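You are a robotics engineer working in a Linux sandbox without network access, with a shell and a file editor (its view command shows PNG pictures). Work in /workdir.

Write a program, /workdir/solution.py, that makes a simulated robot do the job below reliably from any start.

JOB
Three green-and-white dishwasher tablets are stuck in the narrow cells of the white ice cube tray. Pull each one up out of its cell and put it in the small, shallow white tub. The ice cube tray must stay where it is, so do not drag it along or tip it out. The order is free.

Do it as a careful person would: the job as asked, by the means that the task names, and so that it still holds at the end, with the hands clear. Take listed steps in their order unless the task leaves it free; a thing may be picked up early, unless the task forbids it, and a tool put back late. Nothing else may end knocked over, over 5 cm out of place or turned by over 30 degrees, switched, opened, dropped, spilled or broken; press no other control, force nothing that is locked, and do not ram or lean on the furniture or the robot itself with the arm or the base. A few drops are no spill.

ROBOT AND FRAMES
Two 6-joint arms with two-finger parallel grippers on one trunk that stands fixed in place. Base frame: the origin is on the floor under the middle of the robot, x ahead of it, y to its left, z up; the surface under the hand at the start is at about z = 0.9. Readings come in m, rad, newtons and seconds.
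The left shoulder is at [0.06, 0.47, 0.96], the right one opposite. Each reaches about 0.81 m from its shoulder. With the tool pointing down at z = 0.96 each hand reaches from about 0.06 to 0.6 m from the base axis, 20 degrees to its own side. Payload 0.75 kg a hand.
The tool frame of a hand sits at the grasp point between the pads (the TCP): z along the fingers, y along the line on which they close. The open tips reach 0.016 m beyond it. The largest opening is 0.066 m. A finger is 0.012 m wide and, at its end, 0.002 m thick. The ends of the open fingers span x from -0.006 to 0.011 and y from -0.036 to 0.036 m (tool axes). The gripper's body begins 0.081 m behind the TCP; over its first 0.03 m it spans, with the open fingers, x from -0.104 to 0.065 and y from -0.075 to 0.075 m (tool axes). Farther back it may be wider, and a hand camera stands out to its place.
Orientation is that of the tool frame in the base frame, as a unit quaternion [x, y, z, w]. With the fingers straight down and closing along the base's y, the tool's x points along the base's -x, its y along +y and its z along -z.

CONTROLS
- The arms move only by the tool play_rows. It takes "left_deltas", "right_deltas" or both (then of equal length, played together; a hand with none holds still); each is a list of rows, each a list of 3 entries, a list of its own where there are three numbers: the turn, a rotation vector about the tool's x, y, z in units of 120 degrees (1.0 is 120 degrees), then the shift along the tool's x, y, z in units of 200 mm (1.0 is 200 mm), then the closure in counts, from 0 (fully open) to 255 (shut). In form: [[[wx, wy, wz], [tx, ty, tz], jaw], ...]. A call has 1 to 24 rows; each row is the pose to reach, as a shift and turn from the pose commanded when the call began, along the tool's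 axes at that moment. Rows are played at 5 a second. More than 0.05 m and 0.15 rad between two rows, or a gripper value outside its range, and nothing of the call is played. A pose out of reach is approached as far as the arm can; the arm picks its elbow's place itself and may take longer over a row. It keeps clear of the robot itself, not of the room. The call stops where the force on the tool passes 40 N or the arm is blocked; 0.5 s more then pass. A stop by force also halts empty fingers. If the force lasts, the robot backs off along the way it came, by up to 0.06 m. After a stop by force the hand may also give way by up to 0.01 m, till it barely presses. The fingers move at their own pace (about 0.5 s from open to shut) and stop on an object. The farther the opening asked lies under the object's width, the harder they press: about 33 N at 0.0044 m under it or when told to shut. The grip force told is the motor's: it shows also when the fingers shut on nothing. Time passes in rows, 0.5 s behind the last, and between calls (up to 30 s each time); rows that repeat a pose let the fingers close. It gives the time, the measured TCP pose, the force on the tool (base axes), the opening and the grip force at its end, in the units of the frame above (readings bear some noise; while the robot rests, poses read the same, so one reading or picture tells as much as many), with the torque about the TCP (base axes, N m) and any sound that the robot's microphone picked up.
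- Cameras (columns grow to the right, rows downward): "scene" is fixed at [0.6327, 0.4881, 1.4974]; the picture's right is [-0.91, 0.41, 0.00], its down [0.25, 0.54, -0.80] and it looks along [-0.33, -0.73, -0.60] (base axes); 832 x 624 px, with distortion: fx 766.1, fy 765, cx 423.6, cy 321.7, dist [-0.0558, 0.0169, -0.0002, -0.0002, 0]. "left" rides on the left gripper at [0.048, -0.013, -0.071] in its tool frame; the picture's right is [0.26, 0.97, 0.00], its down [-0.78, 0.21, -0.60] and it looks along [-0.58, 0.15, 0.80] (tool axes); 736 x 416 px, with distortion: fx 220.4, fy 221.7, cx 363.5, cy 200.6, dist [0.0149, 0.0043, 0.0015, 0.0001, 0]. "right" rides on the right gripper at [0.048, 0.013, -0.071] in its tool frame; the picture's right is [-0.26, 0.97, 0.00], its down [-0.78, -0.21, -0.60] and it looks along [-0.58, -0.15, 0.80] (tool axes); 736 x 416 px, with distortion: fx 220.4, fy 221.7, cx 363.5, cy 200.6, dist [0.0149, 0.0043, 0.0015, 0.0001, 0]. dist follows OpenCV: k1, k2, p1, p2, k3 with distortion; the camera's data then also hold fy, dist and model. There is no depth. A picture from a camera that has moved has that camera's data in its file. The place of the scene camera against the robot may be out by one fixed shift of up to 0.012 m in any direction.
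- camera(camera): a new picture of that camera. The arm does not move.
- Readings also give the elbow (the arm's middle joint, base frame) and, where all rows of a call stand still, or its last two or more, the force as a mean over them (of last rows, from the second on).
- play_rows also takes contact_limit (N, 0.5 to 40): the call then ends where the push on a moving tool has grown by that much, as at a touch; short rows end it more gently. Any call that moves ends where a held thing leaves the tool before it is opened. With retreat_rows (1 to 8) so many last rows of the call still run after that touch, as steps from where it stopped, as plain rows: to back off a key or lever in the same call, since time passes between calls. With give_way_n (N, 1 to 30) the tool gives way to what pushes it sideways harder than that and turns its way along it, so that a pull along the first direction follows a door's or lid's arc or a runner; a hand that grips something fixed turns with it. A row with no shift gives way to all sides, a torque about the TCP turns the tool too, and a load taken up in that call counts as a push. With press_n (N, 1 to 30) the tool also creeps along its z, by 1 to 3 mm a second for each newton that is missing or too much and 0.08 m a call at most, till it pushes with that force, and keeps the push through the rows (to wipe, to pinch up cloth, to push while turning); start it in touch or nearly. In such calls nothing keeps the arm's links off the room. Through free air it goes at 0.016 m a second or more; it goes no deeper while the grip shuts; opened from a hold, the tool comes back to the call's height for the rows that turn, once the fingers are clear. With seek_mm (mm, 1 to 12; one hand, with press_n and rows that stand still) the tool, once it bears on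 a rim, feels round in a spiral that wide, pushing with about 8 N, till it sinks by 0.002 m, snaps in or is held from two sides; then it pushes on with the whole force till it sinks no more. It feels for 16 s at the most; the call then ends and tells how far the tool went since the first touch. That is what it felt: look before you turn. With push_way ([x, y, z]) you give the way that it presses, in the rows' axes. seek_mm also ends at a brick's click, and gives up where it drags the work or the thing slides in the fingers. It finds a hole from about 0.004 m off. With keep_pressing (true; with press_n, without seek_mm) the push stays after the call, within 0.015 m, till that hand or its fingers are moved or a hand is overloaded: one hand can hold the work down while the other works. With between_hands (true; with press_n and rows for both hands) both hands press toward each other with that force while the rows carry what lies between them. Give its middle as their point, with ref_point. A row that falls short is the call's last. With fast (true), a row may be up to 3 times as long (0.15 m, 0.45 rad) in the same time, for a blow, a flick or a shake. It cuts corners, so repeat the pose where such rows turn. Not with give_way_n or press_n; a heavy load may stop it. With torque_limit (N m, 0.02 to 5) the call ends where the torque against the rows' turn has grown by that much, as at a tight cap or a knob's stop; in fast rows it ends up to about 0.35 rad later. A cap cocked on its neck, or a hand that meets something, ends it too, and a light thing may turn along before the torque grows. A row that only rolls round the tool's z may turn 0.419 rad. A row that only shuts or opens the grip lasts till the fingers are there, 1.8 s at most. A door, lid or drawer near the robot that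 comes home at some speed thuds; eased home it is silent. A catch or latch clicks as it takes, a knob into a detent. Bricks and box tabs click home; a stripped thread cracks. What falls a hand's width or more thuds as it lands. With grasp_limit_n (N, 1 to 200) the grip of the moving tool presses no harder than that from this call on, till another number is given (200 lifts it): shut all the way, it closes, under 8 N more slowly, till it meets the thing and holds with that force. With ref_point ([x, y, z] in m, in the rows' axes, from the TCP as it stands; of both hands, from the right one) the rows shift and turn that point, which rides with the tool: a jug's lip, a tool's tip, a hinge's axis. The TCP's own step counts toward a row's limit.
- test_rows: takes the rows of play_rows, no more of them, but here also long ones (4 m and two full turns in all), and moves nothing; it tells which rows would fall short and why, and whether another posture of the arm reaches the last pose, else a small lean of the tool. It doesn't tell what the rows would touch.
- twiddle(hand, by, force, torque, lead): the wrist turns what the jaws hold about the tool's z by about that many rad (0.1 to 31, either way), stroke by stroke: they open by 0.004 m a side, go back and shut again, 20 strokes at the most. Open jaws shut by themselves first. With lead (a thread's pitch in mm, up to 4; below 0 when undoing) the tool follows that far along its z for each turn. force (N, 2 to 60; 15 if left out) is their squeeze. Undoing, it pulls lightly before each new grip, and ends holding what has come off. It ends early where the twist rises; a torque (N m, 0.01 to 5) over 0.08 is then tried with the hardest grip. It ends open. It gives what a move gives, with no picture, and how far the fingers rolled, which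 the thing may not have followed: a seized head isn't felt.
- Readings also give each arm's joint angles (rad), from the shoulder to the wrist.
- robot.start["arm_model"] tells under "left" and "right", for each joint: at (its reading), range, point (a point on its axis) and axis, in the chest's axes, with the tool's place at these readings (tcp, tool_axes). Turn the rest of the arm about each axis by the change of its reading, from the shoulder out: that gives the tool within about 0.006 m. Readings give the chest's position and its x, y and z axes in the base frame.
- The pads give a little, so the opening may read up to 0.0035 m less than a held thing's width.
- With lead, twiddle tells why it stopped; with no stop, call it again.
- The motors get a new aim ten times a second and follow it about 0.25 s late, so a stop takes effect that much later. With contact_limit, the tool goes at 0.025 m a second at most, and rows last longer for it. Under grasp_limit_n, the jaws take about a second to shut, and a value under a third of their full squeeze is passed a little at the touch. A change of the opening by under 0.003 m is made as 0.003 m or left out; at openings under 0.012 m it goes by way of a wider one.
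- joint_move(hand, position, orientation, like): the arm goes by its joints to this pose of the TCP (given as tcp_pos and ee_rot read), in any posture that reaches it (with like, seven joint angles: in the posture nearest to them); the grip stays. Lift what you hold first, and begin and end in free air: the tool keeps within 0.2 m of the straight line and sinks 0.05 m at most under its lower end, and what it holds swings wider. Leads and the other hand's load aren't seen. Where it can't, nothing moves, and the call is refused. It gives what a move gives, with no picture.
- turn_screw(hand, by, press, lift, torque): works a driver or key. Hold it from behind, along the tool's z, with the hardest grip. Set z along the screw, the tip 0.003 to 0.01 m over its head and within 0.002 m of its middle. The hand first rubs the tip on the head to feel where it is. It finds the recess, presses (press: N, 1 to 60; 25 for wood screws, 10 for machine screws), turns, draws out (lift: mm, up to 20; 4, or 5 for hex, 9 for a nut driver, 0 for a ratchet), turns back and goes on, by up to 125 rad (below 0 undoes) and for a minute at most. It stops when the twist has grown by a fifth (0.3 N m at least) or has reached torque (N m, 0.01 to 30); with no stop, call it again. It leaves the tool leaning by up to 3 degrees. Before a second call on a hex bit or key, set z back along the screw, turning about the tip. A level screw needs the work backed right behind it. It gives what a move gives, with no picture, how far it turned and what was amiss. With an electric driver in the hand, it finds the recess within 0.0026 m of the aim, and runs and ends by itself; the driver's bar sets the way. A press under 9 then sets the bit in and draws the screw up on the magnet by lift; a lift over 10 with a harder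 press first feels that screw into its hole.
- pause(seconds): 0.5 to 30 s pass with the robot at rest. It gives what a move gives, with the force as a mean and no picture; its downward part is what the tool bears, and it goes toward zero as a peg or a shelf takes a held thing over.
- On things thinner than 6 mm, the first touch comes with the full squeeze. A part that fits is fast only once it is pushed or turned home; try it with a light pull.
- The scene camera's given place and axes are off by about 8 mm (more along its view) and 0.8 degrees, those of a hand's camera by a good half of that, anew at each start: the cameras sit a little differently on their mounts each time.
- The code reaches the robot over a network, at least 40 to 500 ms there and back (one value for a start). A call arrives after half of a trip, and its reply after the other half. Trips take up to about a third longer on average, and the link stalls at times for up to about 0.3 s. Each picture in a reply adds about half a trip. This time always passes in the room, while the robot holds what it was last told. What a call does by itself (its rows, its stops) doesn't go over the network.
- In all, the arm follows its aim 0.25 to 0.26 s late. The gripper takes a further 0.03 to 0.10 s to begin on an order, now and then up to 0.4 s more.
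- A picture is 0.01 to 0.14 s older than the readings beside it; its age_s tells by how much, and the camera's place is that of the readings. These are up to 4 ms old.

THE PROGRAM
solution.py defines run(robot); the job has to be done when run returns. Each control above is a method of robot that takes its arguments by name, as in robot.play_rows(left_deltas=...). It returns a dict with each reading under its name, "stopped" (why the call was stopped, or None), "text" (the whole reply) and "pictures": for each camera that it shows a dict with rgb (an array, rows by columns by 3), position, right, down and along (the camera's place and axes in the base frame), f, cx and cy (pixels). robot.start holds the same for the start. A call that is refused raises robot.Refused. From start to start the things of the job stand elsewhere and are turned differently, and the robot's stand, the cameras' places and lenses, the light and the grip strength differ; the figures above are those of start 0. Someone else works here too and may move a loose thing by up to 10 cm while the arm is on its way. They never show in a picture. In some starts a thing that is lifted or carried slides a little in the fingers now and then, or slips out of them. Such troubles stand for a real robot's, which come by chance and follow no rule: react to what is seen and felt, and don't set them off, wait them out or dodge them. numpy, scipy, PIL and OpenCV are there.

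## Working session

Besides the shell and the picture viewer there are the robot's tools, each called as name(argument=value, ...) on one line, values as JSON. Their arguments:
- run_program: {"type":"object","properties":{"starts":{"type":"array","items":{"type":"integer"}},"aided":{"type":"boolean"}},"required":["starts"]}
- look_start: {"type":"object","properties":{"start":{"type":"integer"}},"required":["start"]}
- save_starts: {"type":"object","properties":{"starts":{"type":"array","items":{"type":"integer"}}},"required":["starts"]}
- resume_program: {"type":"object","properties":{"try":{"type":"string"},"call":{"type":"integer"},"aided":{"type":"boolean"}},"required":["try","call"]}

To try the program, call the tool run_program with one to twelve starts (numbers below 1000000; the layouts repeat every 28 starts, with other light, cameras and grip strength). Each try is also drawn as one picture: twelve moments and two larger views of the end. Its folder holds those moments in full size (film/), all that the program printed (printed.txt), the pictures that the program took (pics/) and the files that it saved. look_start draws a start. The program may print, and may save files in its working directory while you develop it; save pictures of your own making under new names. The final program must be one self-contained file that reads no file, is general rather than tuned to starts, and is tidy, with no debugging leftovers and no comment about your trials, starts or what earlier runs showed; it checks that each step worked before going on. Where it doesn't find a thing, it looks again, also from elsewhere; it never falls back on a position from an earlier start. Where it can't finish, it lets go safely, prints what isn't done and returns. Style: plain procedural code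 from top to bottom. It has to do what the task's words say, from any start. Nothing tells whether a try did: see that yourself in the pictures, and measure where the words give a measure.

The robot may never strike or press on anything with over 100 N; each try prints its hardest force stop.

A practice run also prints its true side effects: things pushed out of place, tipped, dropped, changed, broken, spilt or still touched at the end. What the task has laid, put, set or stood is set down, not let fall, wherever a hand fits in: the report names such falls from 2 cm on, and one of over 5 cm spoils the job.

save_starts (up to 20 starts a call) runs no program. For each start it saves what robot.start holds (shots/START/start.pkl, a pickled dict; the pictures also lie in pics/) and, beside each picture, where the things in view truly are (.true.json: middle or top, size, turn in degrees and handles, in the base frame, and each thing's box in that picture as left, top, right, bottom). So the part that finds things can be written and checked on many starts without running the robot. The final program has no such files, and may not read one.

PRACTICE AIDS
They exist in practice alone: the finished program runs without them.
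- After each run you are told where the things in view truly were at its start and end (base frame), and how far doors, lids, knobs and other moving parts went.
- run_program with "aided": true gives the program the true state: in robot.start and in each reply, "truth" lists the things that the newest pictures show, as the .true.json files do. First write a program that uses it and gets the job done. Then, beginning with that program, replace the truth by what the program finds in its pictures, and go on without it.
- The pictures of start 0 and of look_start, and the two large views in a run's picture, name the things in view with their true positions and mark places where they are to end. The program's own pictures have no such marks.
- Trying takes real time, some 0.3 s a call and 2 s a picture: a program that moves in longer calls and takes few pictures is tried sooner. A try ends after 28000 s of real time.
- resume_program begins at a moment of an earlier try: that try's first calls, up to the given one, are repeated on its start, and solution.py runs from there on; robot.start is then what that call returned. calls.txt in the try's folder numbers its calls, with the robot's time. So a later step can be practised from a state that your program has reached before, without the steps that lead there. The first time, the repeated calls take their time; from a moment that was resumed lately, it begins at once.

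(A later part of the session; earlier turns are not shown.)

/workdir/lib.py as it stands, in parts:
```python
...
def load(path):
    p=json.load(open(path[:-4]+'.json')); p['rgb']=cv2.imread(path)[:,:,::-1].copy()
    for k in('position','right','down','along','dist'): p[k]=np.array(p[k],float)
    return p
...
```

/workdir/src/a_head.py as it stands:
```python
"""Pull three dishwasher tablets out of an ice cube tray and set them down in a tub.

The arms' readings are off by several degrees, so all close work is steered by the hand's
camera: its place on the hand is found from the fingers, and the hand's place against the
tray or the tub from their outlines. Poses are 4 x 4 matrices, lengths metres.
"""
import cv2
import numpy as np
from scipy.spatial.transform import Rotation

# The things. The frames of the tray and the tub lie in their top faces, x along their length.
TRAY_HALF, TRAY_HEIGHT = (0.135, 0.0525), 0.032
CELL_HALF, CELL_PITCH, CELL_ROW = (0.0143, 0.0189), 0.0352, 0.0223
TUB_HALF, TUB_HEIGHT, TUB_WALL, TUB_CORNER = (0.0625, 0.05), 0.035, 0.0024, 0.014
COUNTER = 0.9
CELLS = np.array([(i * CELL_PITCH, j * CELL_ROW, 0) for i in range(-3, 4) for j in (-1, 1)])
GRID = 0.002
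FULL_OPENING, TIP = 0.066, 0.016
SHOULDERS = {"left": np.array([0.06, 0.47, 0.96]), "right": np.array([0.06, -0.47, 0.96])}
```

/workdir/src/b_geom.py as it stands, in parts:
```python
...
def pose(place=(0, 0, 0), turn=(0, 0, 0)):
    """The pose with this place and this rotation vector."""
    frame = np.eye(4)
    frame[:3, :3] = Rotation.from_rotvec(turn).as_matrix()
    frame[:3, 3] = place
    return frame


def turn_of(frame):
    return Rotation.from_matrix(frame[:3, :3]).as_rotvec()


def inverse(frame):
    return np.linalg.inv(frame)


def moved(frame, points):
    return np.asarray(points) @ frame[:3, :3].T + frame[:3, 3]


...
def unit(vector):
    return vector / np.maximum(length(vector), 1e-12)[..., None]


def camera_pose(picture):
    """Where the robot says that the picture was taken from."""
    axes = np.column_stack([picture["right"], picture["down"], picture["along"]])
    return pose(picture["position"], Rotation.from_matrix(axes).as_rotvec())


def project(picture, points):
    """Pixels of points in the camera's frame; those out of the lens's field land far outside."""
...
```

run_program(starts=[0,2,3,5,9,11], aided=true)

```text
start 0: the program ran to its end; ended at 43 s after 37 calls; force stops 0; side effects: none; picture: runs/004_start0/film.png
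truly, at the start (base frame, m): dishwasher tablet middle [0.367, -0.041, 0.922], turned -103.0 degrees; tablet tub middle [0.542, 0.056, 0.917], turned -7.0 degrees; dishwasher tablet middle [0.334, -0.103, 0.922], turned -103.0 degrees; dishwasher tablet middle [0.3, -0.165, 0.922], turned -68.0 degrees; ice cube tray middle [0.347, -0.116, 0.916], turned -118.0 degrees; egg cup middle [0.37, 0.25, 0.931], turned -90.0 degrees; hob power key middle [0.304, -0.42, 0.906], slid to -0.0 (shut 0.0, open 0.002); hob minus key middle [0.304, -0.46, 0.906], slid to -0.0 (shut 0.0, open 0.002); hob plus key middle [0.304, -0.5, 0.906], slid to -0.0 (shut 0.0, open 0.002); hob one zone key middle [0.304, -0.56, 0.906], slid to -0.0 (shut 0.0, open 0.002); kettle switch middle [0.64, 0.166, 0.938], turned to -0.0 degrees (shut 0.0, open 14.0); kettle lid middle [0.628, 0.284, 1.078], turned -104.0 degrees; kettle middle [0.631, 0.294, 1.039], turned -104.0 degrees; top narrow drawer middle [0.487, -0.034, 0.739], slid to 0.0 (shut 0.0, open 0.4); saucepan lid middle [0.685, -0.335, 1.021], turned -115.0 degrees; hob two zone key middle [0.304, -0.6, 0.906], slid to -0.0 (shut 0.0, open 0.002)
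truly, at the end (base frame, m): dishwasher tablet middle [0.367, -0.041, 0.922], turned -103.0 degrees; tablet tub middle [0.542, 0.056, 0.917], turned -7.0 degrees; dishwasher tablet middle [0.334, -0.103, 0.922], turned -103.0 degrees; dishwasher tablet middle [0.3, -0.165, 0.922], turned -68.0 degrees; ice cube tray middle [0.347, -0.116, 0.916], turned -118.0 degrees; egg cup middle [0.37, 0.25, 0.931], turned -90.0 degrees; hob power key middle [0.304, -0.42, 0.906], slid to -0.0 (shut 0.0, open 0.002); hob minus key middle [0.304, -0.46, 0.906], slid to -0.0 (shut 0.0, open 0.002); hob plus key middle [0.304, -0.5, 0.906], slid to -0.0 (shut 0.0, open 0.002); cream dishwasher programme dial middle [0.257, 0.305, 0.739], turned to 90.0 degrees (shut 0.0, open 135.0); hob one zone key middle [0.304, -0.56, 0.906], slid to -0.0 (shut 0.0, open 0.002)
truly, parts that move: hob power key slides from 0 (shut) to 2 (open) mm: -0 at the start, -0 to -0 on the way, -0 at the end; hob minus key slides from 0 (shut) to 2 (open) mm: -0 at the start, -0 to -0 on the way, -0 at the end; hob plus key slides from 0 (shut) to 2 (open) mm: -0 at the start, -0 to -0 on the way, -0 at the end; hob one zone key slides from 0 (shut) to 2 (open) mm: -0 at the start, -0 to -0 on the way, -0 at the end; kettle switch turns from 0 (shut) to 14 (open) degrees: -0 at the start, -0 to -0 on the way, -0 at the end; top narrow drawer slides from 0 (shut) to 400 (open) mm: 0 at the start, 0 to 0 on the way, 0 at the end; hob two zone key slides from 0 (shut) to 2 (open) mm: -0 at the start, -0 to -0 on the way, -0 at the end; cream dishwasher programme dial turns from 0 (shut) to 135 (open) degrees: 90 at the start, 90 to 90 on the way, 90 at the end
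park left True None [0.1322, 0.2191, 1.1054]
park right True None [0.1305, -0.2171, 1.104]
True
True
right lean 40
True None [0.831, 0.543, 0.0, 1.044, 0.0, 0.873, 0.005]
True None [0.827, 0.799, 0.0, 0.723, 0.003, 0.923, -0.007]
park right True None [0.1285, -0.2219, 1.1133]
True
True
left lean 20
True None [0.712, 0.506, 0.0, 1.007, 0.005, 1.3, 0.003]
True None [0.709, 0.695, 0.0, 0.735, 0.002, 1.342, 0.0]
park left True None [0.1294, 0.2215, 1.1116]

start 2: the program ran to its end; ended at 40 s after 37 calls; force stops 0; side effects: none; picture: runs/004_start2/film.png
truly, at the start (base frame, m): dishwasher tablet middle [0.325, -0.108, 0.922], turned 8.0 degrees; tablet tub middle [0.563, -0.029, 0.917], turned -86.0 degrees; dishwasher tablet middle [0.374, -0.057, 0.922], turned -14.0 degrees; dishwasher tablet middle [0.422, -0.007, 0.922], turned 8.0 degrees; ice cube tray middle [0.364, -0.041, 0.916], turned 46.0 degrees; egg cup middle [0.37, 0.25, 0.931], turned -90.0 degrees; hob power key middle [0.304, -0.42, 0.906], slid to -0.0 (shut 0.0, open 0.002); hob minus key middle [0.304, -0.46, 0.906], slid to -0.0 (shut 0.0, open 0.002); kettle switch middle [0.64, 0.166, 0.938], turned to -0.0 degrees (shut 0.0, open 14.0); kettle lid middle [0.628, 0.284, 1.078], turned -104.0 degrees; hob plus key middle [0.304, -0.5, 0.906], slid to -0.0 (shut 0.0, open 0.002); kettle middle [0.631, 0.294, 1.039], turned -104.0 degrees; top narrow drawer middle [0.487, -0.034, 0.739], slid to 0.0 (shut 0.0, open 0.4)
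truly, at the end (base frame, m): dishwasher tablet middle [0.325, -0.108, 0.922], turned 8.0 degrees; tablet tub middle [0.563, -0.029, 0.917], turned -86.0 degrees; dishwasher tablet middle [0.374, -0.057, 0.922], turned -14.0 degrees; dishwasher tablet middle [0.422, -0.007, 0.922], turned 8.0 degrees; ice cube tray middle [0.364, -0.041, 0.916], turned 46.0 degrees; egg cup middle [0.37, 0.25, 0.931], turned -90.0 degrees; hob power key middle [0.304, -0.42, 0.906], slid to -0.0 (shut 0.0, open 0.002); hob minus key middle [0.304, -0.46, 0.906], slid to -0.0 (shut 0.0, open 0.002); cream dishwasher programme dial middle [0.257, 0.305, 0.739], turned to 90.0 degrees (shut 0.0, open 135.0)
truly, parts that move: hob power key slides from 0 (shut) to 2 (open) mm: -0 at the start, -0 to -0 on the way, -0 at the end; hob minus key slides from 0 (shut) to 2 (open) mm: -0 at the start, -0 to -0 on the way, -0 at the end; kettle switch turns from 0 (shut) to 14 (open) degrees: -0 at the start, -0 to -0 on the way, -0 at the end; hob plus key slides from 0 (shut) to 2 (open) mm: -0 at the start, -0 to -0 on the way, -0 at the end; top narrow drawer slides from 0 (shut) to 400 (open) mm: 0 at the start, 0 to 0 on the way, 0 at the end; cream dishwasher programme dial turns from 0 (shut) to 135 (open) degrees: 90 at the start, 90 to 90 on the way, 90 at the end; hob one zone key slides from 0 (shut) to 2 (open) mm: -0 at the start, -0 to -0 on the way, -0 at the end
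park left True None [0.1299, 0.219, 1.1058]
park right True None [0.1318, -0.2175, 1.1054]
True
True
right lean 29
True None [0.716, 0.496, 0.0, 1.049, 0.01, 1.105, -0.007]
True None [0.719, 0.737, 0.0, 0.763, 0.0, 1.131, -0.002]
park right True None [0.1284, -0.22, 1.1097]
True
True
left lean 39
True None [0.784, 0.564, 0.0, 1.04, -0.002, 0.894, 0.003]
True None [0.782, 0.74, 0.0, 0.768, -0.003, 0.925, 0.002]
park left True None [0.1284, 0.2213, 1.1122]

start 3: the program ran to its end; ended at 43 s after 37 calls; force stops 0; side effects: none; picture: runs/004_start3/film.png
truly, at the start (base frame, m): dishwasher tablet middle [0.308, -0.134, 0.922], turned 22.0 degrees; tablet tub middle [0.541, -0.072, 0.917], turned -174.0 degrees; dishwasher tablet middle [0.35, -0.075, 0.922], turned 29.0 degrees; dishwasher tablet middle [0.39, -0.021, 0.922], turned 21.0 degrees; ice cube tray middle [0.337, -0.062, 0.916], turned 54.0 degrees; egg cup middle [0.37, 0.25, 0.931], turned -90.0 degrees; hob power key middle [0.304, -0.42, 0.906], slid to -0.0 (shut 0.0, open 0.002); hob minus key middle [0.304, -0.46, 0.906], slid to -0.0 (shut 0.0, open 0.002); hob plus key middle [0.304, -0.5, 0.906], slid to -0.0 (shut 0.0, open 0.002); kettle lid middle [0.628, 0.284, 1.078], turned -104.0 degrees; kettle switch middle [0.64, 0.166, 0.938], turned to -0.0 degrees (shut 0.0, open 14.0); kettle middle [0.63, 0.294, 1.039], turned -104.0 degrees; saucepan lid middle [0.685, -0.335, 1.021], turned -115.0 degrees; hob one zone key middle [0.304, -0.56, 0.906], slid to -0.0 (shut 0.0, open 0.002); top narrow drawer middle [0.487, -0.034, 0.739], slid to 0.0 (shut 0.0, open 0.4); cream dishwasher programme dial middle [0.257, 0.305, 0.739], turned to 90.0 degrees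 (shut 0.0, open 135.0)
truly, at the end (base frame, m): dishwasher tablet middle [0.308, -0.134, 0.922], turned 22.0 degrees; tablet tub middle [0.541, -0.072, 0.917], turned -174.0 degrees; dishwasher tablet middle [0.35, -0.075, 0.922], turned 29.0 degrees; dishwasher tablet middle [0.39, -0.021, 0.922], turned 21.0 degrees; ice cube tray middle [0.337, -0.062, 0.916], turned 54.0 degrees; egg cup middle [0.37, 0.25, 0.931], turned -90.0 degrees; hob power key middle [0.304, -0.42, 0.906], slid to -0.0 (shut 0.0, open 0.002); hob minus key middle [0.304, -0.46, 0.906], slid to -0.0 (shut 0.0, open 0.002); hob plus key middle [0.304, -0.5, 0.906], slid to -0.0 (shut 0.0, open 0.002); cream dishwasher programme dial middle [0.257, 0.305, 0.739], turned to 90.0 degrees (shut 0.0, open 135.0); hob one zone key middle [0.304, -0.56, 0.906], slid to -0.0 (shut 0.0, open 0.002)
truly, parts that move: hob power key slides from 0 (shut) to 2 (open) mm: -0 at the start, -0 to -0 on the way, -0 at the end; hob minus key slides from 0 (shut) to 2 (open) mm: -0 at the start, -0 to -0 on the way, -0 at the end; hob plus key slides from 0 (shut) to 2 (open) mm: -0 at the start, -0 to -0 on the way, -0 at the end; kettle switch turns from 0 (shut) to 14 (open) degrees: -0 at the start, -0 to -0 on the way, -0 at the end; hob one zone key slides from 0 (shut) to 2 (open) mm: -0 at the start, -0 to -0 on the way, -0 at the end; top narrow drawer slides from 0 (shut) to 400 (open) mm: 0 at the start, 0 to 0 on the way, 0 at the end; cream dishwasher programme dial turns from 0 (shut) to 135 (open) degrees: 90 at the start, 90 to 90 on the way, 90 at the end
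park left True None [0.1309, 0.2186, 1.1041]
park right True None [0.1319, -0.2178, 1.1027]
True
True
right lean 18
True None [0.686, 0.468, 0.0, 1.026, 0.003, 1.339, -0.005]
True None [0.689, 0.714, 0.0, 0.749, 0.0, 1.368, -0.003]
park right True None [0.1248, -0.2221, 1.1107]
True
True
left lean 43
True None [0.85, 0.585, 0.0, 1.047, -0.007, 0.801, 0.012]
True None [0.845, 0.768, 0.0, 0.744, 0.0, 0.846, 0.002]
park left True None [0.1268, 0.2226, 1.1082]

start 5: the program ran to its end; ended at 41 s after 37 calls; force stops 0; side effects: none; picture: runs/004_start5/film.png
truly, at the start (base frame, m): dishwasher tablet middle [0.37, -0.112, 0.922], turned 58.0 degrees; tablet tub middle [0.567, 0.024, 0.917], turned -32.0 degrees; dishwasher tablet middle [0.349, -0.046, 0.922], turned 58.0 degrees; dishwasher tablet middle [0.328, 0.022, 0.922], turned 59.0 degrees; ice cube tray middle [0.33, -0.046, 0.916], turned 108.0 degrees; egg cup middle [0.37, 0.25, 0.931], turned -90.0 degrees; hob power key middle [0.304, -0.42, 0.906], slid to -0.0 (shut 0.0, open 0.002); hob minus key middle [0.304, -0.46, 0.906], slid to -0.0 (shut 0.0, open 0.002); kettle lid middle [0.628, 0.284, 1.078], turned -104.0 degrees; kettle switch middle [0.64, 0.166, 0.938], turned to -0.0 degrees (shut 0.0, open 14.0); kettle middle [0.631, 0.294, 1.039], turned -104.0 degrees; hob plus key middle [0.304, -0.5, 0.906], slid to -0.0 (shut 0.0, open 0.002); cream dishwasher programme dial middle [0.257, 0.305, 0.739], turned to 90.0 degrees (shut 0.0, open 135.0)
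truly, at the end (base frame, m): dishwasher tablet middle [0.37, -0.112, 0.922], turned 58.0 degrees; tablet tub middle [0.567, 0.024, 0.917], turned -32.0 degrees; dishwasher tablet middle [0.349, -0.046, 0.922], turned 58.0 degrees; dishwasher tablet middle [0.328, 0.022, 0.922], turned 59.0 degrees; ice cube tray middle [0.33, -0.046, 0.916], turned 108.0 degrees; egg cup middle [0.37, 0.25, 0.931], turned -90.0 degrees; hob power key middle [0.304, -0.42, 0.906], slid to -0.0 (shut 0.0, open 0.002); hob minus key middle [0.304, -0.46, 0.906], slid to -0.0 (shut 0.0, open 0.002); hob plus key middle [0.304, -0.5, 0.906], slid to -0.0 (shut 0.0, open 0.002); cream dishwasher programme dial middle [0.257, 0.305, 0.739], turned to 90.0 degrees (shut 0.0, open 135.0); hob one zone key middle [0.304, -0.56, 0.906], slid to -0.0 (shut 0.0, open 0.002)
truly, parts that move: hob power key slides from 0 (shut) to 2 (open) mm: -0 at the start, -0 to -0 on the way, -0 at the end; hob minus key slides from 0 (shut) to 2 (open) mm: -0 at the start, -0 to -0 on the way, -0 at the end; kettle switch turns from 0 (shut) to 14 (open) degrees: -0 at the start, -0 to -0 on the way, -0 at the end; hob plus key slides from 0 (shut) to 2 (open) mm: -0 at the start, -0 to -0 on the way, -0 at the end; cream dishwasher programme dial turns from 0 (shut) to 135 (open) degrees: 90 at the start, 90 to 90 on the way, 90 at the end; cream dishwasher start button slides from 0 (shut) to 2 (open) mm: -0 at the start, -0 to -0 on the way, -0 at the end; hob one zone key slides from 0 (shut) to 2 (open) mm: -0 at the start, -0 to -0 on the way, -0 at the end; top narrow drawer slides from 0 (shut) to 400 (open) mm: 0 at the start, 0 to 0 on the way, 0 at the end
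park left True None [0.131, 0.2172, 1.1055]
park right True None [0.1296, -0.2205, 1.1057]
True
True
right lean 38
True None [0.777, 0.548, 0.0, 1.004, -0.01, 0.944, 0.007]
True None [0.773, 0.798, 0.0, 0.724, 0.002, 0.955, 0.002]
park right True None [0.1273, -0.2207, 1.1124]
True
True
left lean 30
True None [0.714, 0.492, 0.0, 1.04, 0.014, 1.089, -0.002]
True None [0.716, 0.726, 0.0, 0.745, 0.003, 1.115, -0.005]
park left True None [0.127, 0.2251, 1.1115]

start 9: the program ran to its end; ended at 44 s after 37 calls; force stops 0; side effects: none; picture: runs/004_start9/film.png
truly, at the start (base frame, m): dishwasher tablet middle [0.415, -0.136, 0.922], turned 65.0 degrees; tablet tub middle [0.543, 0.035, 0.917], turned 1.0 degrees; dishwasher tablet middle [0.414, -0.066, 0.922], turned 65.0 degrees; dishwasher tablet middle [0.413, 0.005, 0.922], turned 62.0 degrees; ice cube tray middle [0.396, -0.061, 0.916], turned 91.0 degrees; egg cup middle [0.37, 0.25, 0.931], turned -90.0 degrees; hob power key middle [0.304, -0.42, 0.906], slid to -0.0 (shut 0.0, open 0.002); hob minus key middle [0.304, -0.46, 0.906], slid to -0.0 (shut 0.0, open 0.002); hob plus key middle [0.304, -0.5, 0.906], slid to -0.0 (shut 0.0, open 0.002); kettle lid middle [0.628, 0.284, 1.078], turned -104.0 degrees; kettle middle [0.631, 0.294, 1.039], turned -104.0 degrees; kettle switch middle [0.64, 0.166, 0.938], turned to -0.0 degrees (shut 0.0, open 14.0); saucepan lid middle [0.685, -0.335, 1.021], turned -115.0 degrees; cream dishwasher programme dial middle [0.257, 0.305, 0.739], turned to 90.0 degrees (shut 0.0, open 135.0); hob one zone key middle [0.304, -0.56, 0.906], slid to -0.0 (shut 0.0, open 0.002); saucepan middle [0.65, -0.41, 0.955], turned -115.0 degrees
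truly, at the end (base frame, m): dishwasher tablet middle [0.415, -0.136, 0.922], turned 65.0 degrees; tablet tub middle [0.543, 0.035, 0.917], turned 1.0 degrees; dishwasher tablet middle [0.414, -0.066, 0.922], turned 65.0 degrees; dishwasher tablet middle [0.413, 0.005, 0.922], turned 62.0 degrees; ice cube tray middle [0.396, -0.061, 0.916], turned 91.0 degrees; egg cup middle [0.37, 0.25, 0.931], turned -90.0 degrees; hob power key middle [0.304, -0.42, 0.906], slid to -0.0 (shut 0.0, open 0.002); hob minus key middle [0.304, -0.46, 0.906], slid to -0.0 (shut 0.0, open 0.002); hob plus key middle [0.304, -0.5, 0.906], slid to -0.0 (shut 0.0, open 0.002); cream dishwasher programme dial middle [0.257, 0.305, 0.739], turned to 90.0 degrees (shut 0.0, open 135.0); hob one zone key middle [0.304, -0.56, 0.906], slid to -0.0 (shut 0.0, open 0.002)
truly, parts that move: hob power key slides from 0 (shut) to 2 (open) mm: -0 at the start, -0 to -0 on the way, -0 at the end; hob minus key slides from 0 (shut) to 2 (open) mm: -0 at the start, -0 to -0 on the way, -0 at the end; hob plus key slides from 0 (shut) to 2 (open) mm: -0 at the start, -0 to -0 on the way, -0 at the end; kettle switch turns from 0 (shut) to 14 (open) degrees: -0 at the start, -0 to -0 on the way, -0 at the end; cream dishwasher programme dial turns from 0 (shut) to 135 (open) degrees: 90 at the start, 90 to 90 on the way, 90 at the end; hob one zone key slides from 0 (shut) to 2 (open) mm: -0 at the start, -0 to -0 on the way, -0 at the end; top narrow drawer slides from 0 (shut) to 400 (open) mm: 0 at the start, 0 to 0 on the way, 0 at the end
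park left True None [0.1312, 0.2187, 1.1057]
park right True None [0.132, -0.2184, 1.1042]
True
True
right lean 36
True None [0.81, 0.524, 0.0, 1.035, -0.002, 0.97, 0.007]
True None [0.805, 0.782, 0.0, 0.724, 0.002, 1.004, -0.009]
park right True None [0.1301, -0.2196, 1.1119]
True
True
left lean 24
True None [0.731, 0.517, 0.0, 1.014, 0.002, 1.225, 0.005]
True None [0.731, 0.667, 0.0, 0.799, 0.003, 1.222, -0.005]
park left True None [0.1261, 0.2157, 1.1115]

start 11: the program ran to its end; ended at 44 s after 37 calls; force stops 0; side effects: none; picture: runs/004_start11/film.png
truly, at the start (base frame, m): dishwasher tablet middle [0.377, -0.092, 0.922], turned 63.0 degrees; tablet tub middle [0.565, -0.015, 0.917], turned 180.0 degrees; dishwasher tablet middle [0.348, -0.028, 0.922], turned 64.0 degrees; dishwasher tablet middle [0.319, 0.036, 0.922], turned 67.0 degrees; ice cube tray middle [0.33, -0.031, 0.916], turned 114.0 degrees; egg cup middle [0.37, 0.25, 0.931], turned -90.0 degrees; hob power key middle [0.304, -0.42, 0.906], slid to -0.0 (shut 0.0, open 0.002); hob minus key middle [0.304, -0.46, 0.906], slid to -0.0 (shut 0.0, open 0.002); hob plus key middle [0.304, -0.5, 0.906], slid to -0.0 (shut 0.0, open 0.002); kettle lid middle [0.628, 0.284, 1.078], turned -104.0 degrees; kettle switch middle [0.64, 0.166, 0.938], turned to -0.0 degrees (shut 0.0, open 14.0); kettle middle [0.631, 0.294, 1.039], turned -104.0 degrees; saucepan lid middle [0.685, -0.335, 1.021], turned -115.0 degrees; cream dishwasher programme dial middle [0.257, 0.305, 0.739], turned to 90.0 degrees (shut 0.0, open 135.0)
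truly, at the end (base frame, m): dishwasher tablet middle [0.377, -0.092, 0.922], turned 63.0 degrees; tablet tub middle [0.565, -0.015, 0.917], turned 180.0 degrees; dishwasher tablet middle [0.348, -0.028, 0.922], turned 64.0 degrees; dishwasher tablet middle [0.319, 0.036, 0.922], turned 67.0 degrees; ice cube tray middle [0.33, -0.031, 0.916], turned 114.0 degrees; egg cup middle [0.37, 0.25, 0.931], turned -90.0 degrees; hob power key middle [0.304, -0.42, 0.906], slid to -0.0 (shut 0.0, open 0.002); hob minus key middle [0.304, -0.46, 0.906], slid to -0.0 (shut 0.0, open 0.002); hob plus key middle [0.304, -0.5, 0.906], slid to -0.0 (shut 0.0, open 0.002); cream dishwasher programme dial middle [0.257, 0.305, 0.739], turned to 90.0 degrees (shut 0.0, open 135.0); hob one zone key middle [0.304, -0.56, 0.906], slid to -0.0 (shut 0.0, open 0.002)
truly, parts that move: hob power key slides from 0 (shut) to 2 (open) mm: -0 at the start, -0 to -0 on the way, -0 at the end; hob minus key slides from 0 (shut) to 2 (open) mm: -0 at the start, -0 to -0 on the way, -0 at the end; hob plus key slides from 0 (shut) to 2 (open) mm: -0 at the start, -0 to -0 on the way, -0 at the end; kettle switch turns from 0 (shut) to 14 (open) degrees: -0 at the start, -0 to -0 on the way, -0 at the end; cream dishwasher programme dial turns from 0 (shut) to 135 (open) degrees: 90 at the start, 90 to 90 on the way, 90 at the end; hob one zone key slides from 0 (shut) to 2 (open) mm: -0 at the start, -0 to -0 on the way, -0 at the end; top narrow drawer slides from 0 (shut) to 400 (open) mm: 0 at the start, 0 to 0 on the way, 0 at the end
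park left True None [0.1323, 0.2188, 1.1058]
park right True None [0.1321, -0.2185, 1.1052]
True
True
right lean 31
True None [0.74, 0.511, 0.0, 1.026, -0.005, 1.079, 0.002]
True None [0.73, 0.778, 0.0, 0.698, 0.003, 1.126, -0.003]
park right True None [0.1269, -0.2216, 1.117]
True
True
left lean 36
True None [0.756, 0.508, 0.0, 1.018, 0.012, 0.974, -0.005]
True None [0.764, 0.792, 0.0, 0.703, 0.003, 1.011, -0.007]
park left True None [0.1286, 0.2213, 1.1135]
```

```bash
cd /workdir; cat > t7.py <<'E'
import pickle,cv2,numpy as np
ims=[]
for s in(2,5,9,11):
    L=pickle.load(open(f'runs/004_start{s}/log.pkl','rb'))['log']
    e=[l for l in L if l['tag']=='tub' and l['hand']==('right' if s in(2,9) else 'left')]
    ims.append(np.hstack([e[0]['pic']['rgb'],e[1]['pic']['rgb'],cv2.resize(e[2]['pic']['rgb'],(555,416),interpolation=cv2.INTER_AREA)]))
cv2.imwrite('pics/m.png',np.vstack(ims)[:,:,::-1])
L=pickle.load(open(f'runs/004_start9/log.pkl','rb'))['log']
ims=[]
for h in('right','left'):
  row=[]
  for t in('f66','f22'):
    im=[l for l in L if l['tag']==t and l['hand']==h][0]['pic']['rgb'][100:330,210:530]
    row.append((255*(cv2.resize(im,None,fx=3,fy=3,interpolation=cv2.INTER_CUBIC)/255.)**0.55).astype(np.uint8))
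  ims.append(np.hstack(row))
cv2.imwrite('pics/z.png',np.vstack(ims)[:,:,::-1])
E
python3 t7.py
```

```text
(no output)
```

View /workdir/pics/m.png

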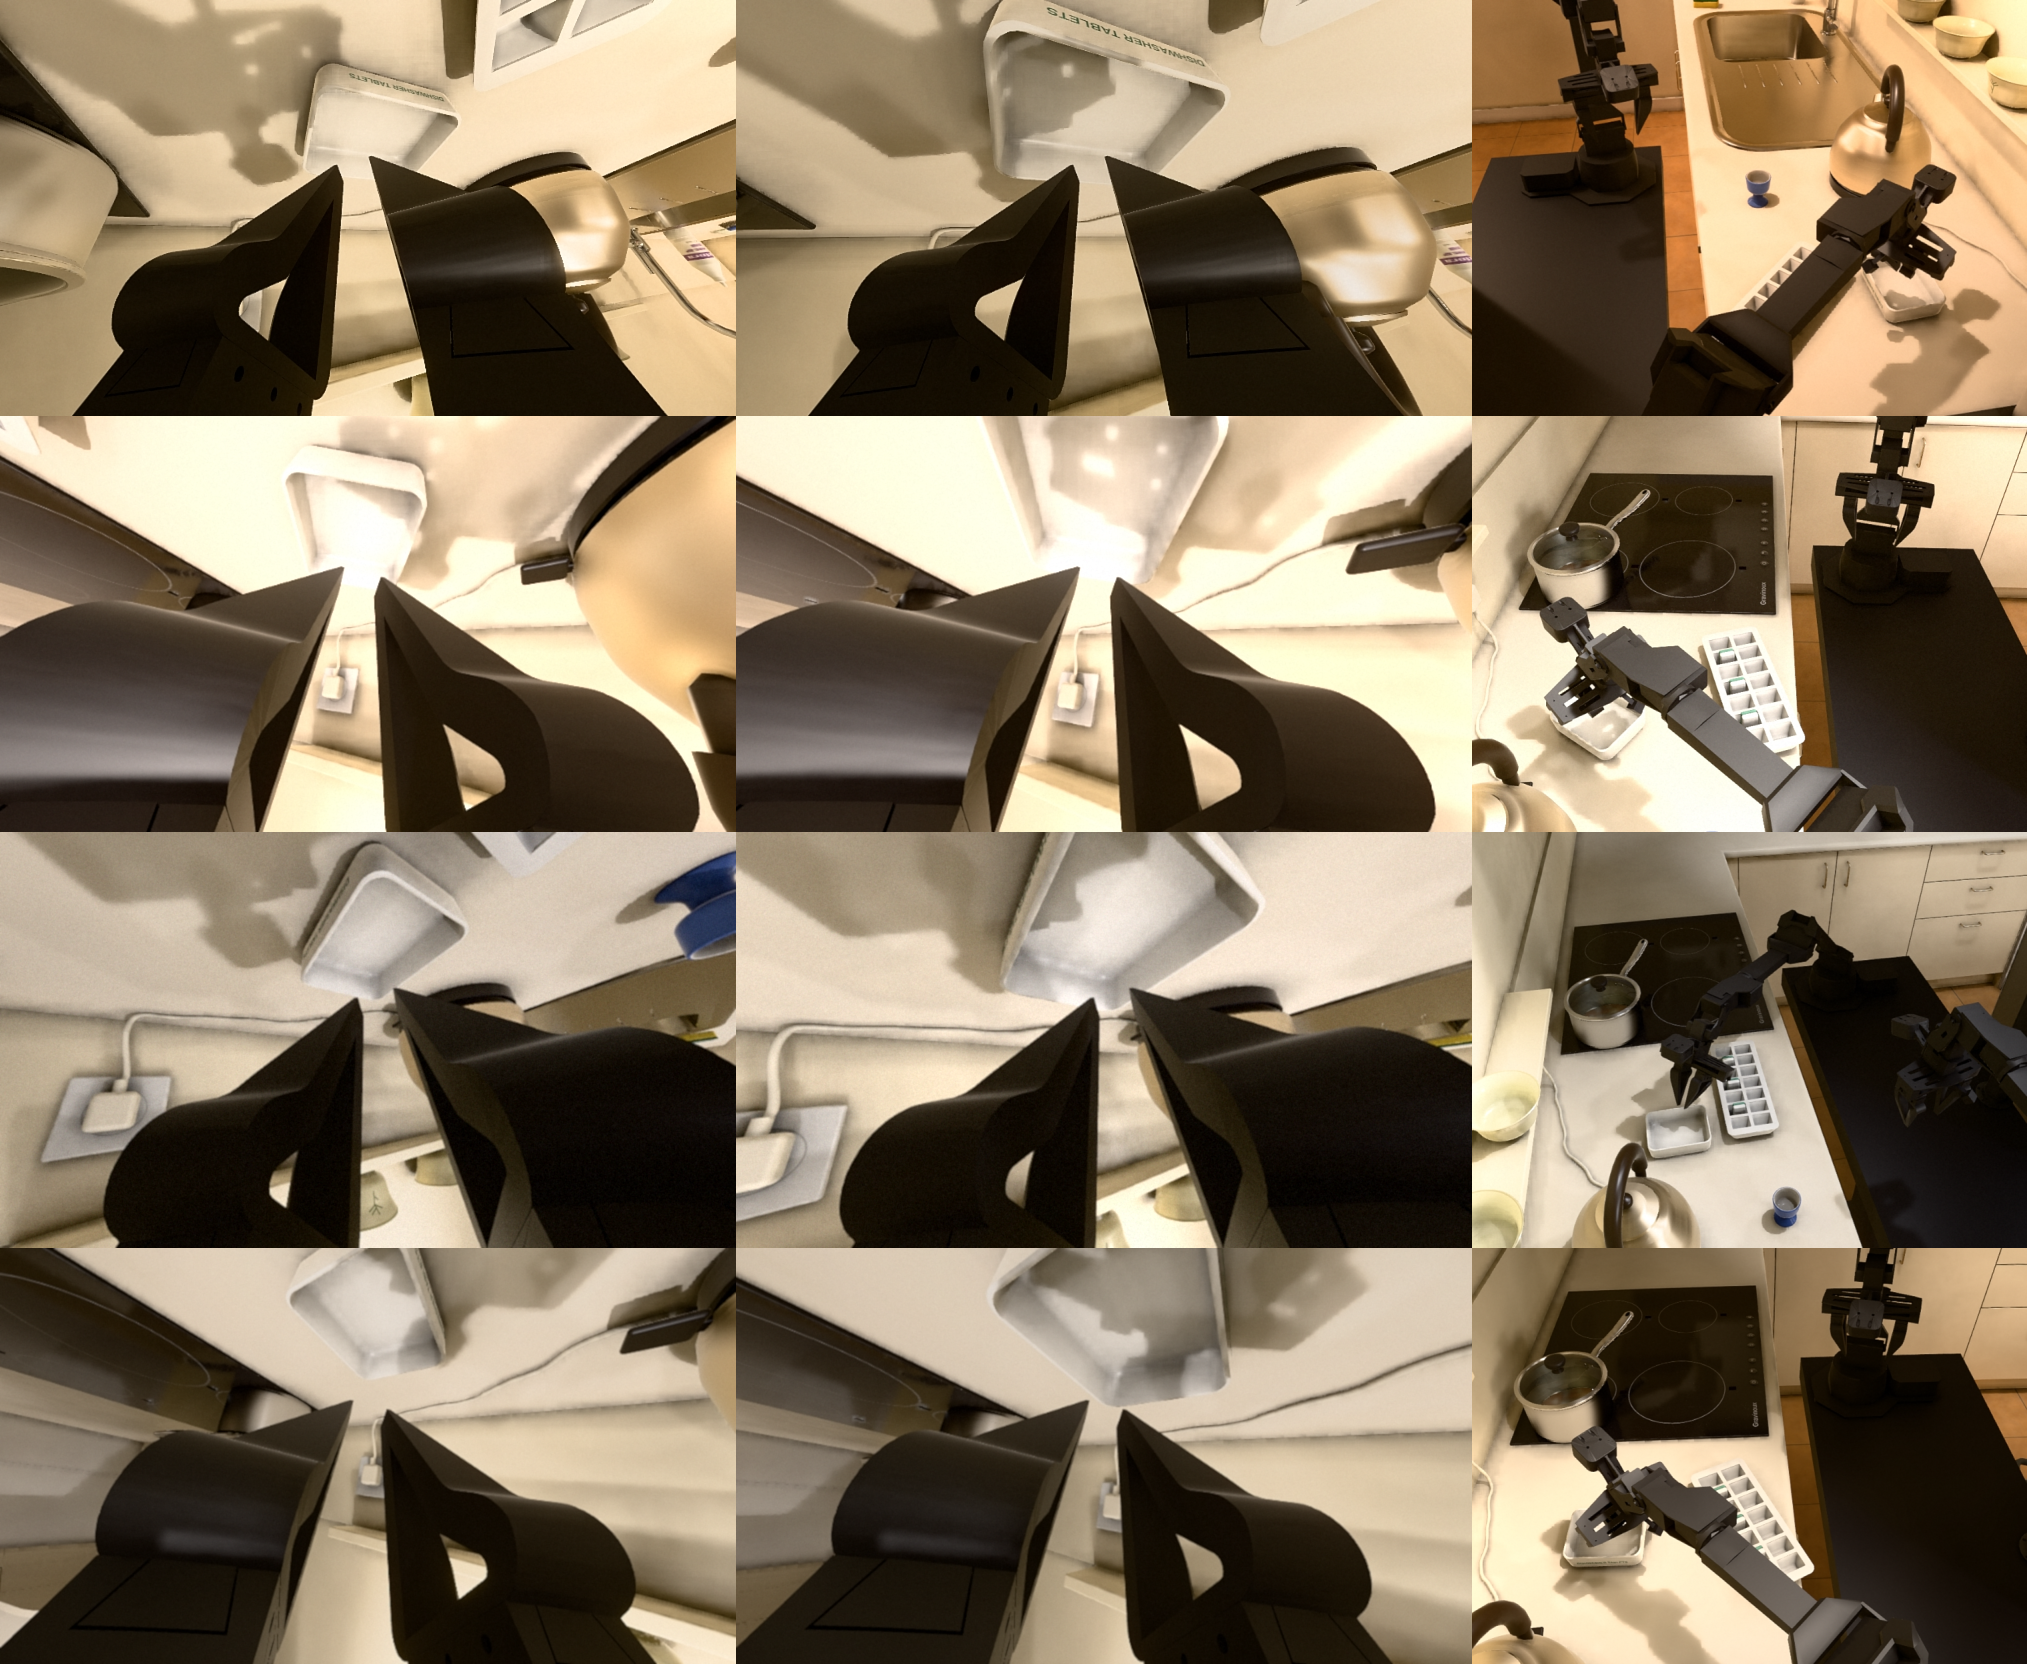

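View /workdir/pics/z.png

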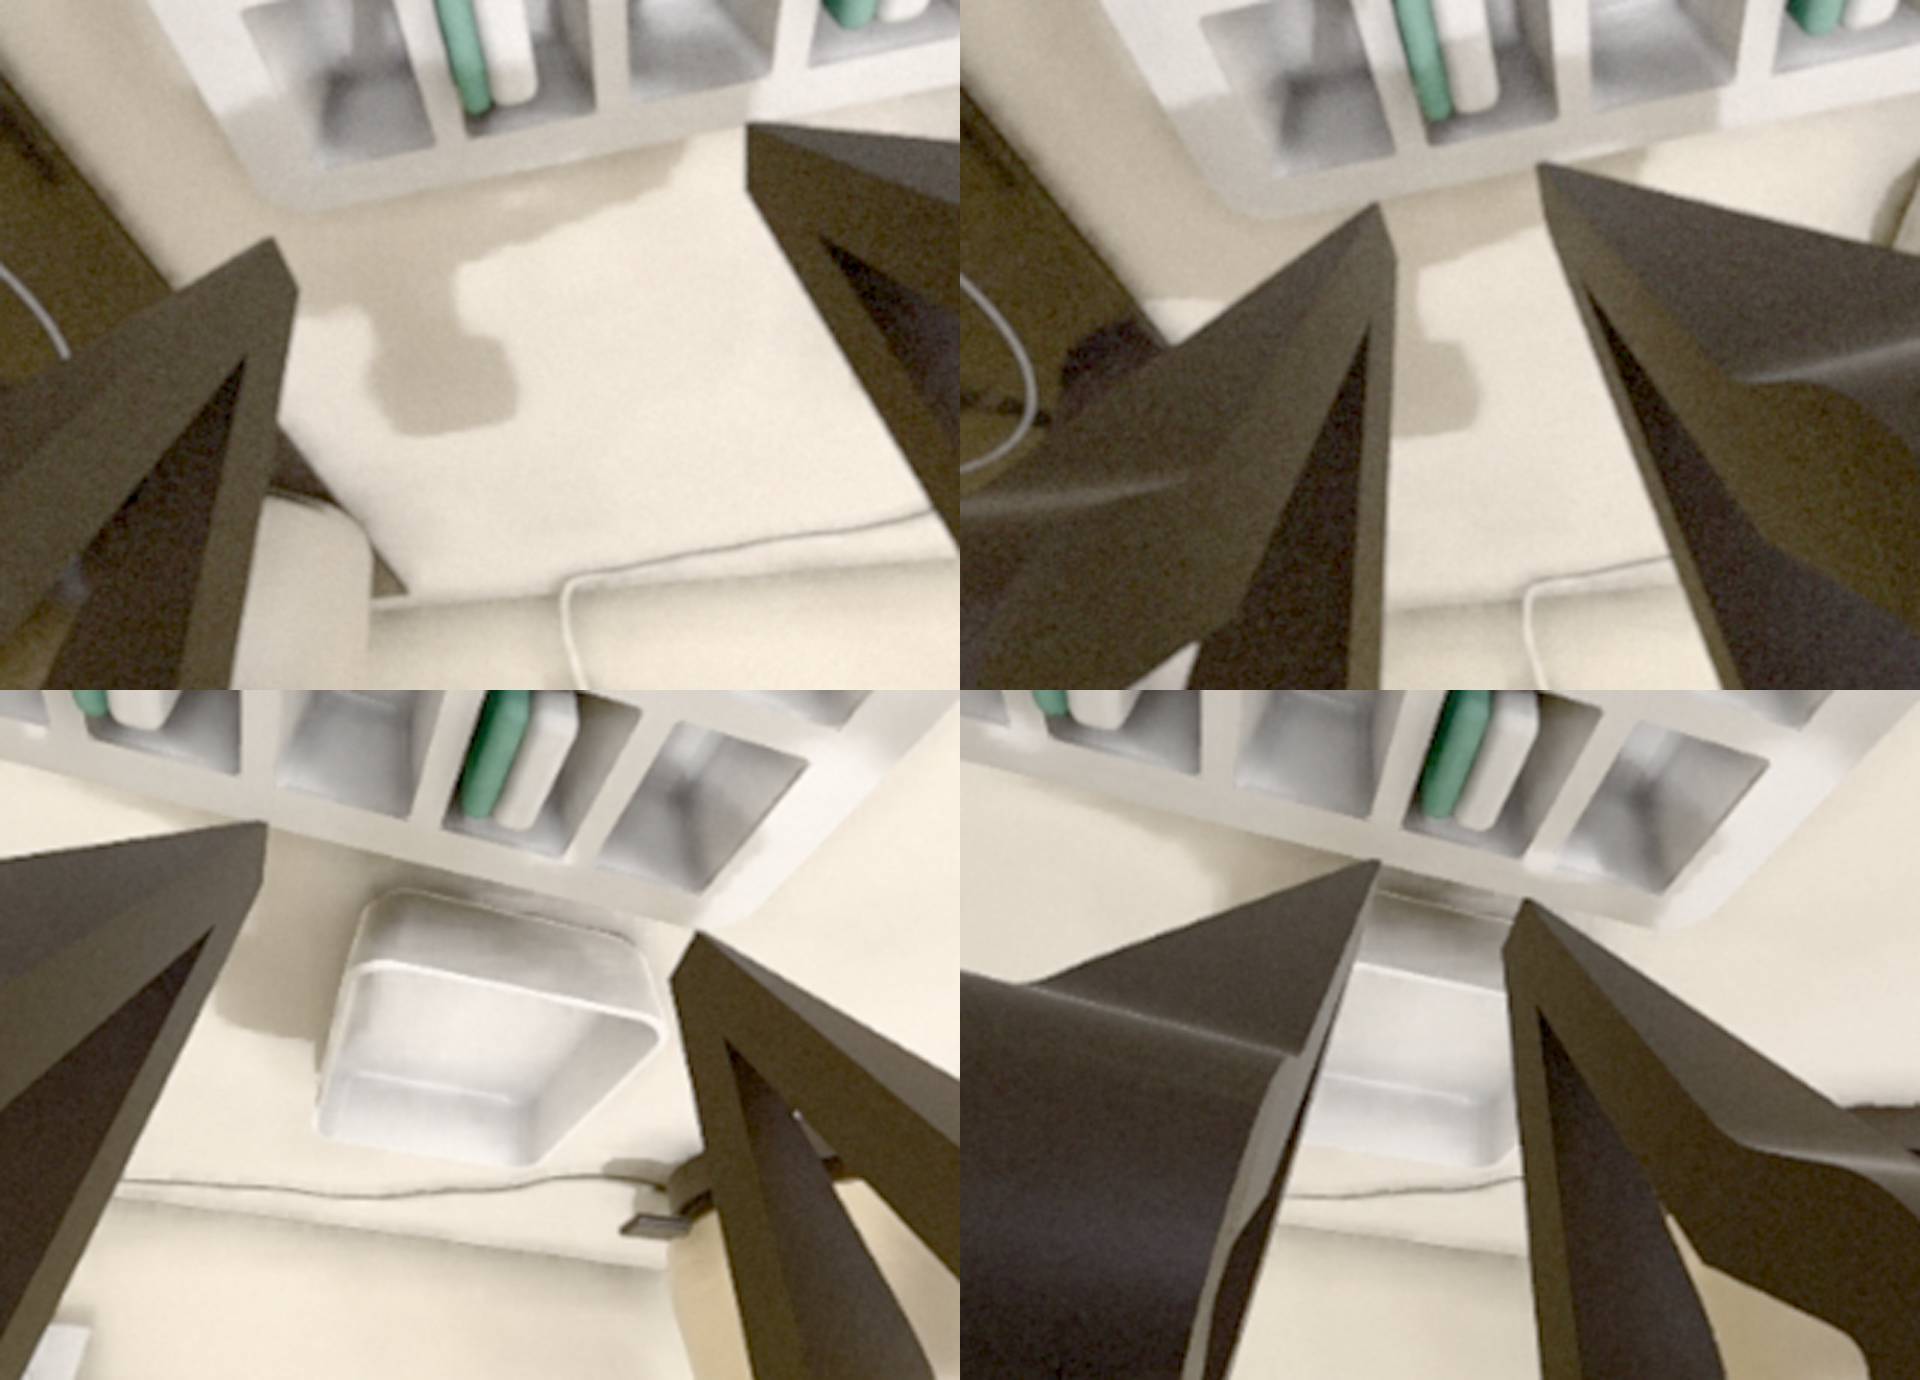

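```bash
cd /workdir; cat src/a_head.py src/b_geom.py src/c_outline.py src/d_search.py src/e_motion.py > per.py; cat > t8.py <<'E'
from per import *
import pickle
from scipy.optimize import least_squares
L=pickle.load(open(f'runs/004_start9/log.pkl','rb'))['log']
get=lambda h,t:[l for l in L if l['tag']==t and l['hand']==h][0]
clicks={('right','f66',0,0):[[(272,238),(298,292),(175,290),(232,689)],[(748,124),(748,188),(959,143),(959,555)]],
('right','f22',960,0):[[(1379,204),(1396,258),(1170,345),(1385,689)],[(1538,163),(1549,222),(1919,258),(1727,689)]],
('left','f66',0,690):[[(265,822),(262,882),(0,860),(0,1372)],[(697,931),(671,980),(959,1108),(752,1379)]],
('left','f22',960,690):[[(1380,860),(1362,918),(1030,985),(1228,1379)],[(1528,899),(1504,948),(1845,1107),(1540,1379)]]}
def res(v):
    hw,t,bx,tx,ty=v[:5];r=[]
    for (h,tag,ox,oy),cl in clicks.items():
        l=get(h,tag);p=l['pic'];w=0.066 if tag=='f66' else 0.022
        m=v[5:11] if h=='right' else v[11:17]
        F=inverse(camera_pose(p))@l['tcp']@pose(m[3:],m[:3])
        for s,c in zip((-1,1),cl):
            c=(np.array(c)-(ox,oy)+0.5)/3-0.5+(210,100)
            P=lambda x,y,z:project(p,moved(F,np.array([x,s*(w/2+y),TIP+z])))
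            r+=list(P(hw,0,0)-c[0])+list(P(-hw,0,0)-c[1])
            for a,b,q in((P(hw,t,0),P(hw+tx*.03,t+ty*.03,-.03),c[2]),(P(-hw,0,0),P(-hw-bx*.03,0,-.03),c[3])):
                d=unit(b-a);r.append(d[0]*(q-a)[1]-d[1]*(q-a)[0])
    return np.r_[r,v[5:8]/0.006,v[8:11]/0.004,v[11:14]/0.006,v[14:17]/0.004]
o=least_squares(res,np.r_[0.004,0.002,.3,.3,.3,np.zeros(12)],x_scale=1e-3)
print(o.x.round(4),o.fun.round(1))
for s in(0,2,3):
    for l in pickle.load(open(f'runs/004_start{s}/log.pkl','rb'))['log']:
        if l['tag'] in('f66','f0'):
            M=inverse(l['tcp'])@camera_pose(l['pic']);print(s,l['hand'],(M[:3,3]*1000).round(1),np.degrees(turn_of(M)).round(2),l['now'][l['hand']+'_gripper_width'])
E
python3 t8.py
```

```text
[ 4.800e-03 -4.400e-03  1.274e-01  2.780e-01  3.774e-01  1.410e-02
 -6.200e-03  9.100e-03  3.700e-03  7.400e-03 -3.500e-03 -3.250e-02
  6.700e-03  6.200e-03  1.300e-03  3.200e-03  1.000e-04] [  0.4  -0.7   0.3  -1.1   2.3  -5.2  -0.6  -0.1  -0.7   0.2   0.    5.8
   0.7  -1.5   1.1  -0.7   3.4   8.7  -0.1  -0.3  -0.5   0.1   1.  -12.
  -1.1  -0.3  -1.9  -0.4  -3.    0.6   0.4   1.7  -0.2   1.7   6.3   3.8
  -1.4   0.3  -0.   -0.5  -0.6  10.9  -2.5   0.1  -1.6   1.1  -5.1  -9.6
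   2.4  -1.    1.5   0.9   1.9  -0.9  -5.4   1.1   1.    0.3   0.8   0. ]
0 right [ 48.1  13.6 -69.6] [-25.73 -33.4  100.87] 0.066
0 right [ 48.6  13.6 -69.9] [-25.74 -33.29 100.81] 0.0
0 left [ 46.7 -12.4 -71. ] [-31.11 -24.03  72.54] 0.066
0 left [ 46.7 -12.7 -71.2] [-31.26 -23.94  72.39] 0.0
2 right [ 47.8  12.5 -69.7] [-25.47 -33.33 100.74] 0.0661
2 right [ 47.8  12.4 -70. ] [-25.59 -33.37 100.75] 0.0
2 left [ 48.1 -12.3 -71.1] [-31.41 -23.96  72.45] 0.0661
2 left [ 48.  -12.2 -71.4] [-31.4  -23.94  72.5 ] 0.0
3 right [ 48.9  13.1 -69.8] [-25.65 -33.39 100.78] 0.0659
3 right [ 48.8  12.8 -69.9] [-25.66 -33.25 100.7 ] 0.0
3 left [ 47.4 -11.6 -70.8] [-31.12 -23.99  72.34] 0.0659
3 left [ 47.6 -12.  -70.9] [-31.22 -23.97  72.26] 0.0
```

```bash
cd /workdir; python3 - <<'E'
s=open('t8.py').read()
s=s.replace("P(-hw-bx*.03,0,-.03)","P(-hw-bx*.03,v[17]*.03,-.03)").replace("np.zeros(12)","np.zeros(15)")
s=s.replace("s*(w/2+y)","s*(w/2+y+v[18]-z*v[19]*w/0.066)")
s=s[:s.index("for s in(0,2,3)")]
open('t8.py','w').write(s)
E
python3 t8.py
```

```text
[ 4.800e-03  2.500e-03  3.689e-01  1.777e-01  4.271e-01 -2.000e-03
 -1.900e-03  1.800e-03  2.700e-03  6.800e-03 -2.000e-03  2.900e-03
  2.200e-03  1.430e-02  4.000e-04  4.700e-03  2.100e-03  9.010e-02
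  6.000e-04  1.670e-02] [ 0.4 -0.5  0.3 -1.1  0.7 -1.  -0.9  0.3 -0.8  0.5  0.1  1.8 -0.8 -0.9
 -0.2 -0.4  2.  -0.7  0.3 -0.1 -0.   0.2 -0.3 -0.4  0.3  0.4 -0.8  0.4
 -0.9  3.1  0.5  0.9 -0.1  0.6  5.6  0.4 -0.6  0.5  0.5 -0.4 -1.  -1.7
 -0.5  0.1  0.2  0.9 -4.1 -1.  -0.3 -0.3  0.3  0.7  1.7 -0.5  0.5  0.4
  2.4  0.1  1.2  0.5]
```

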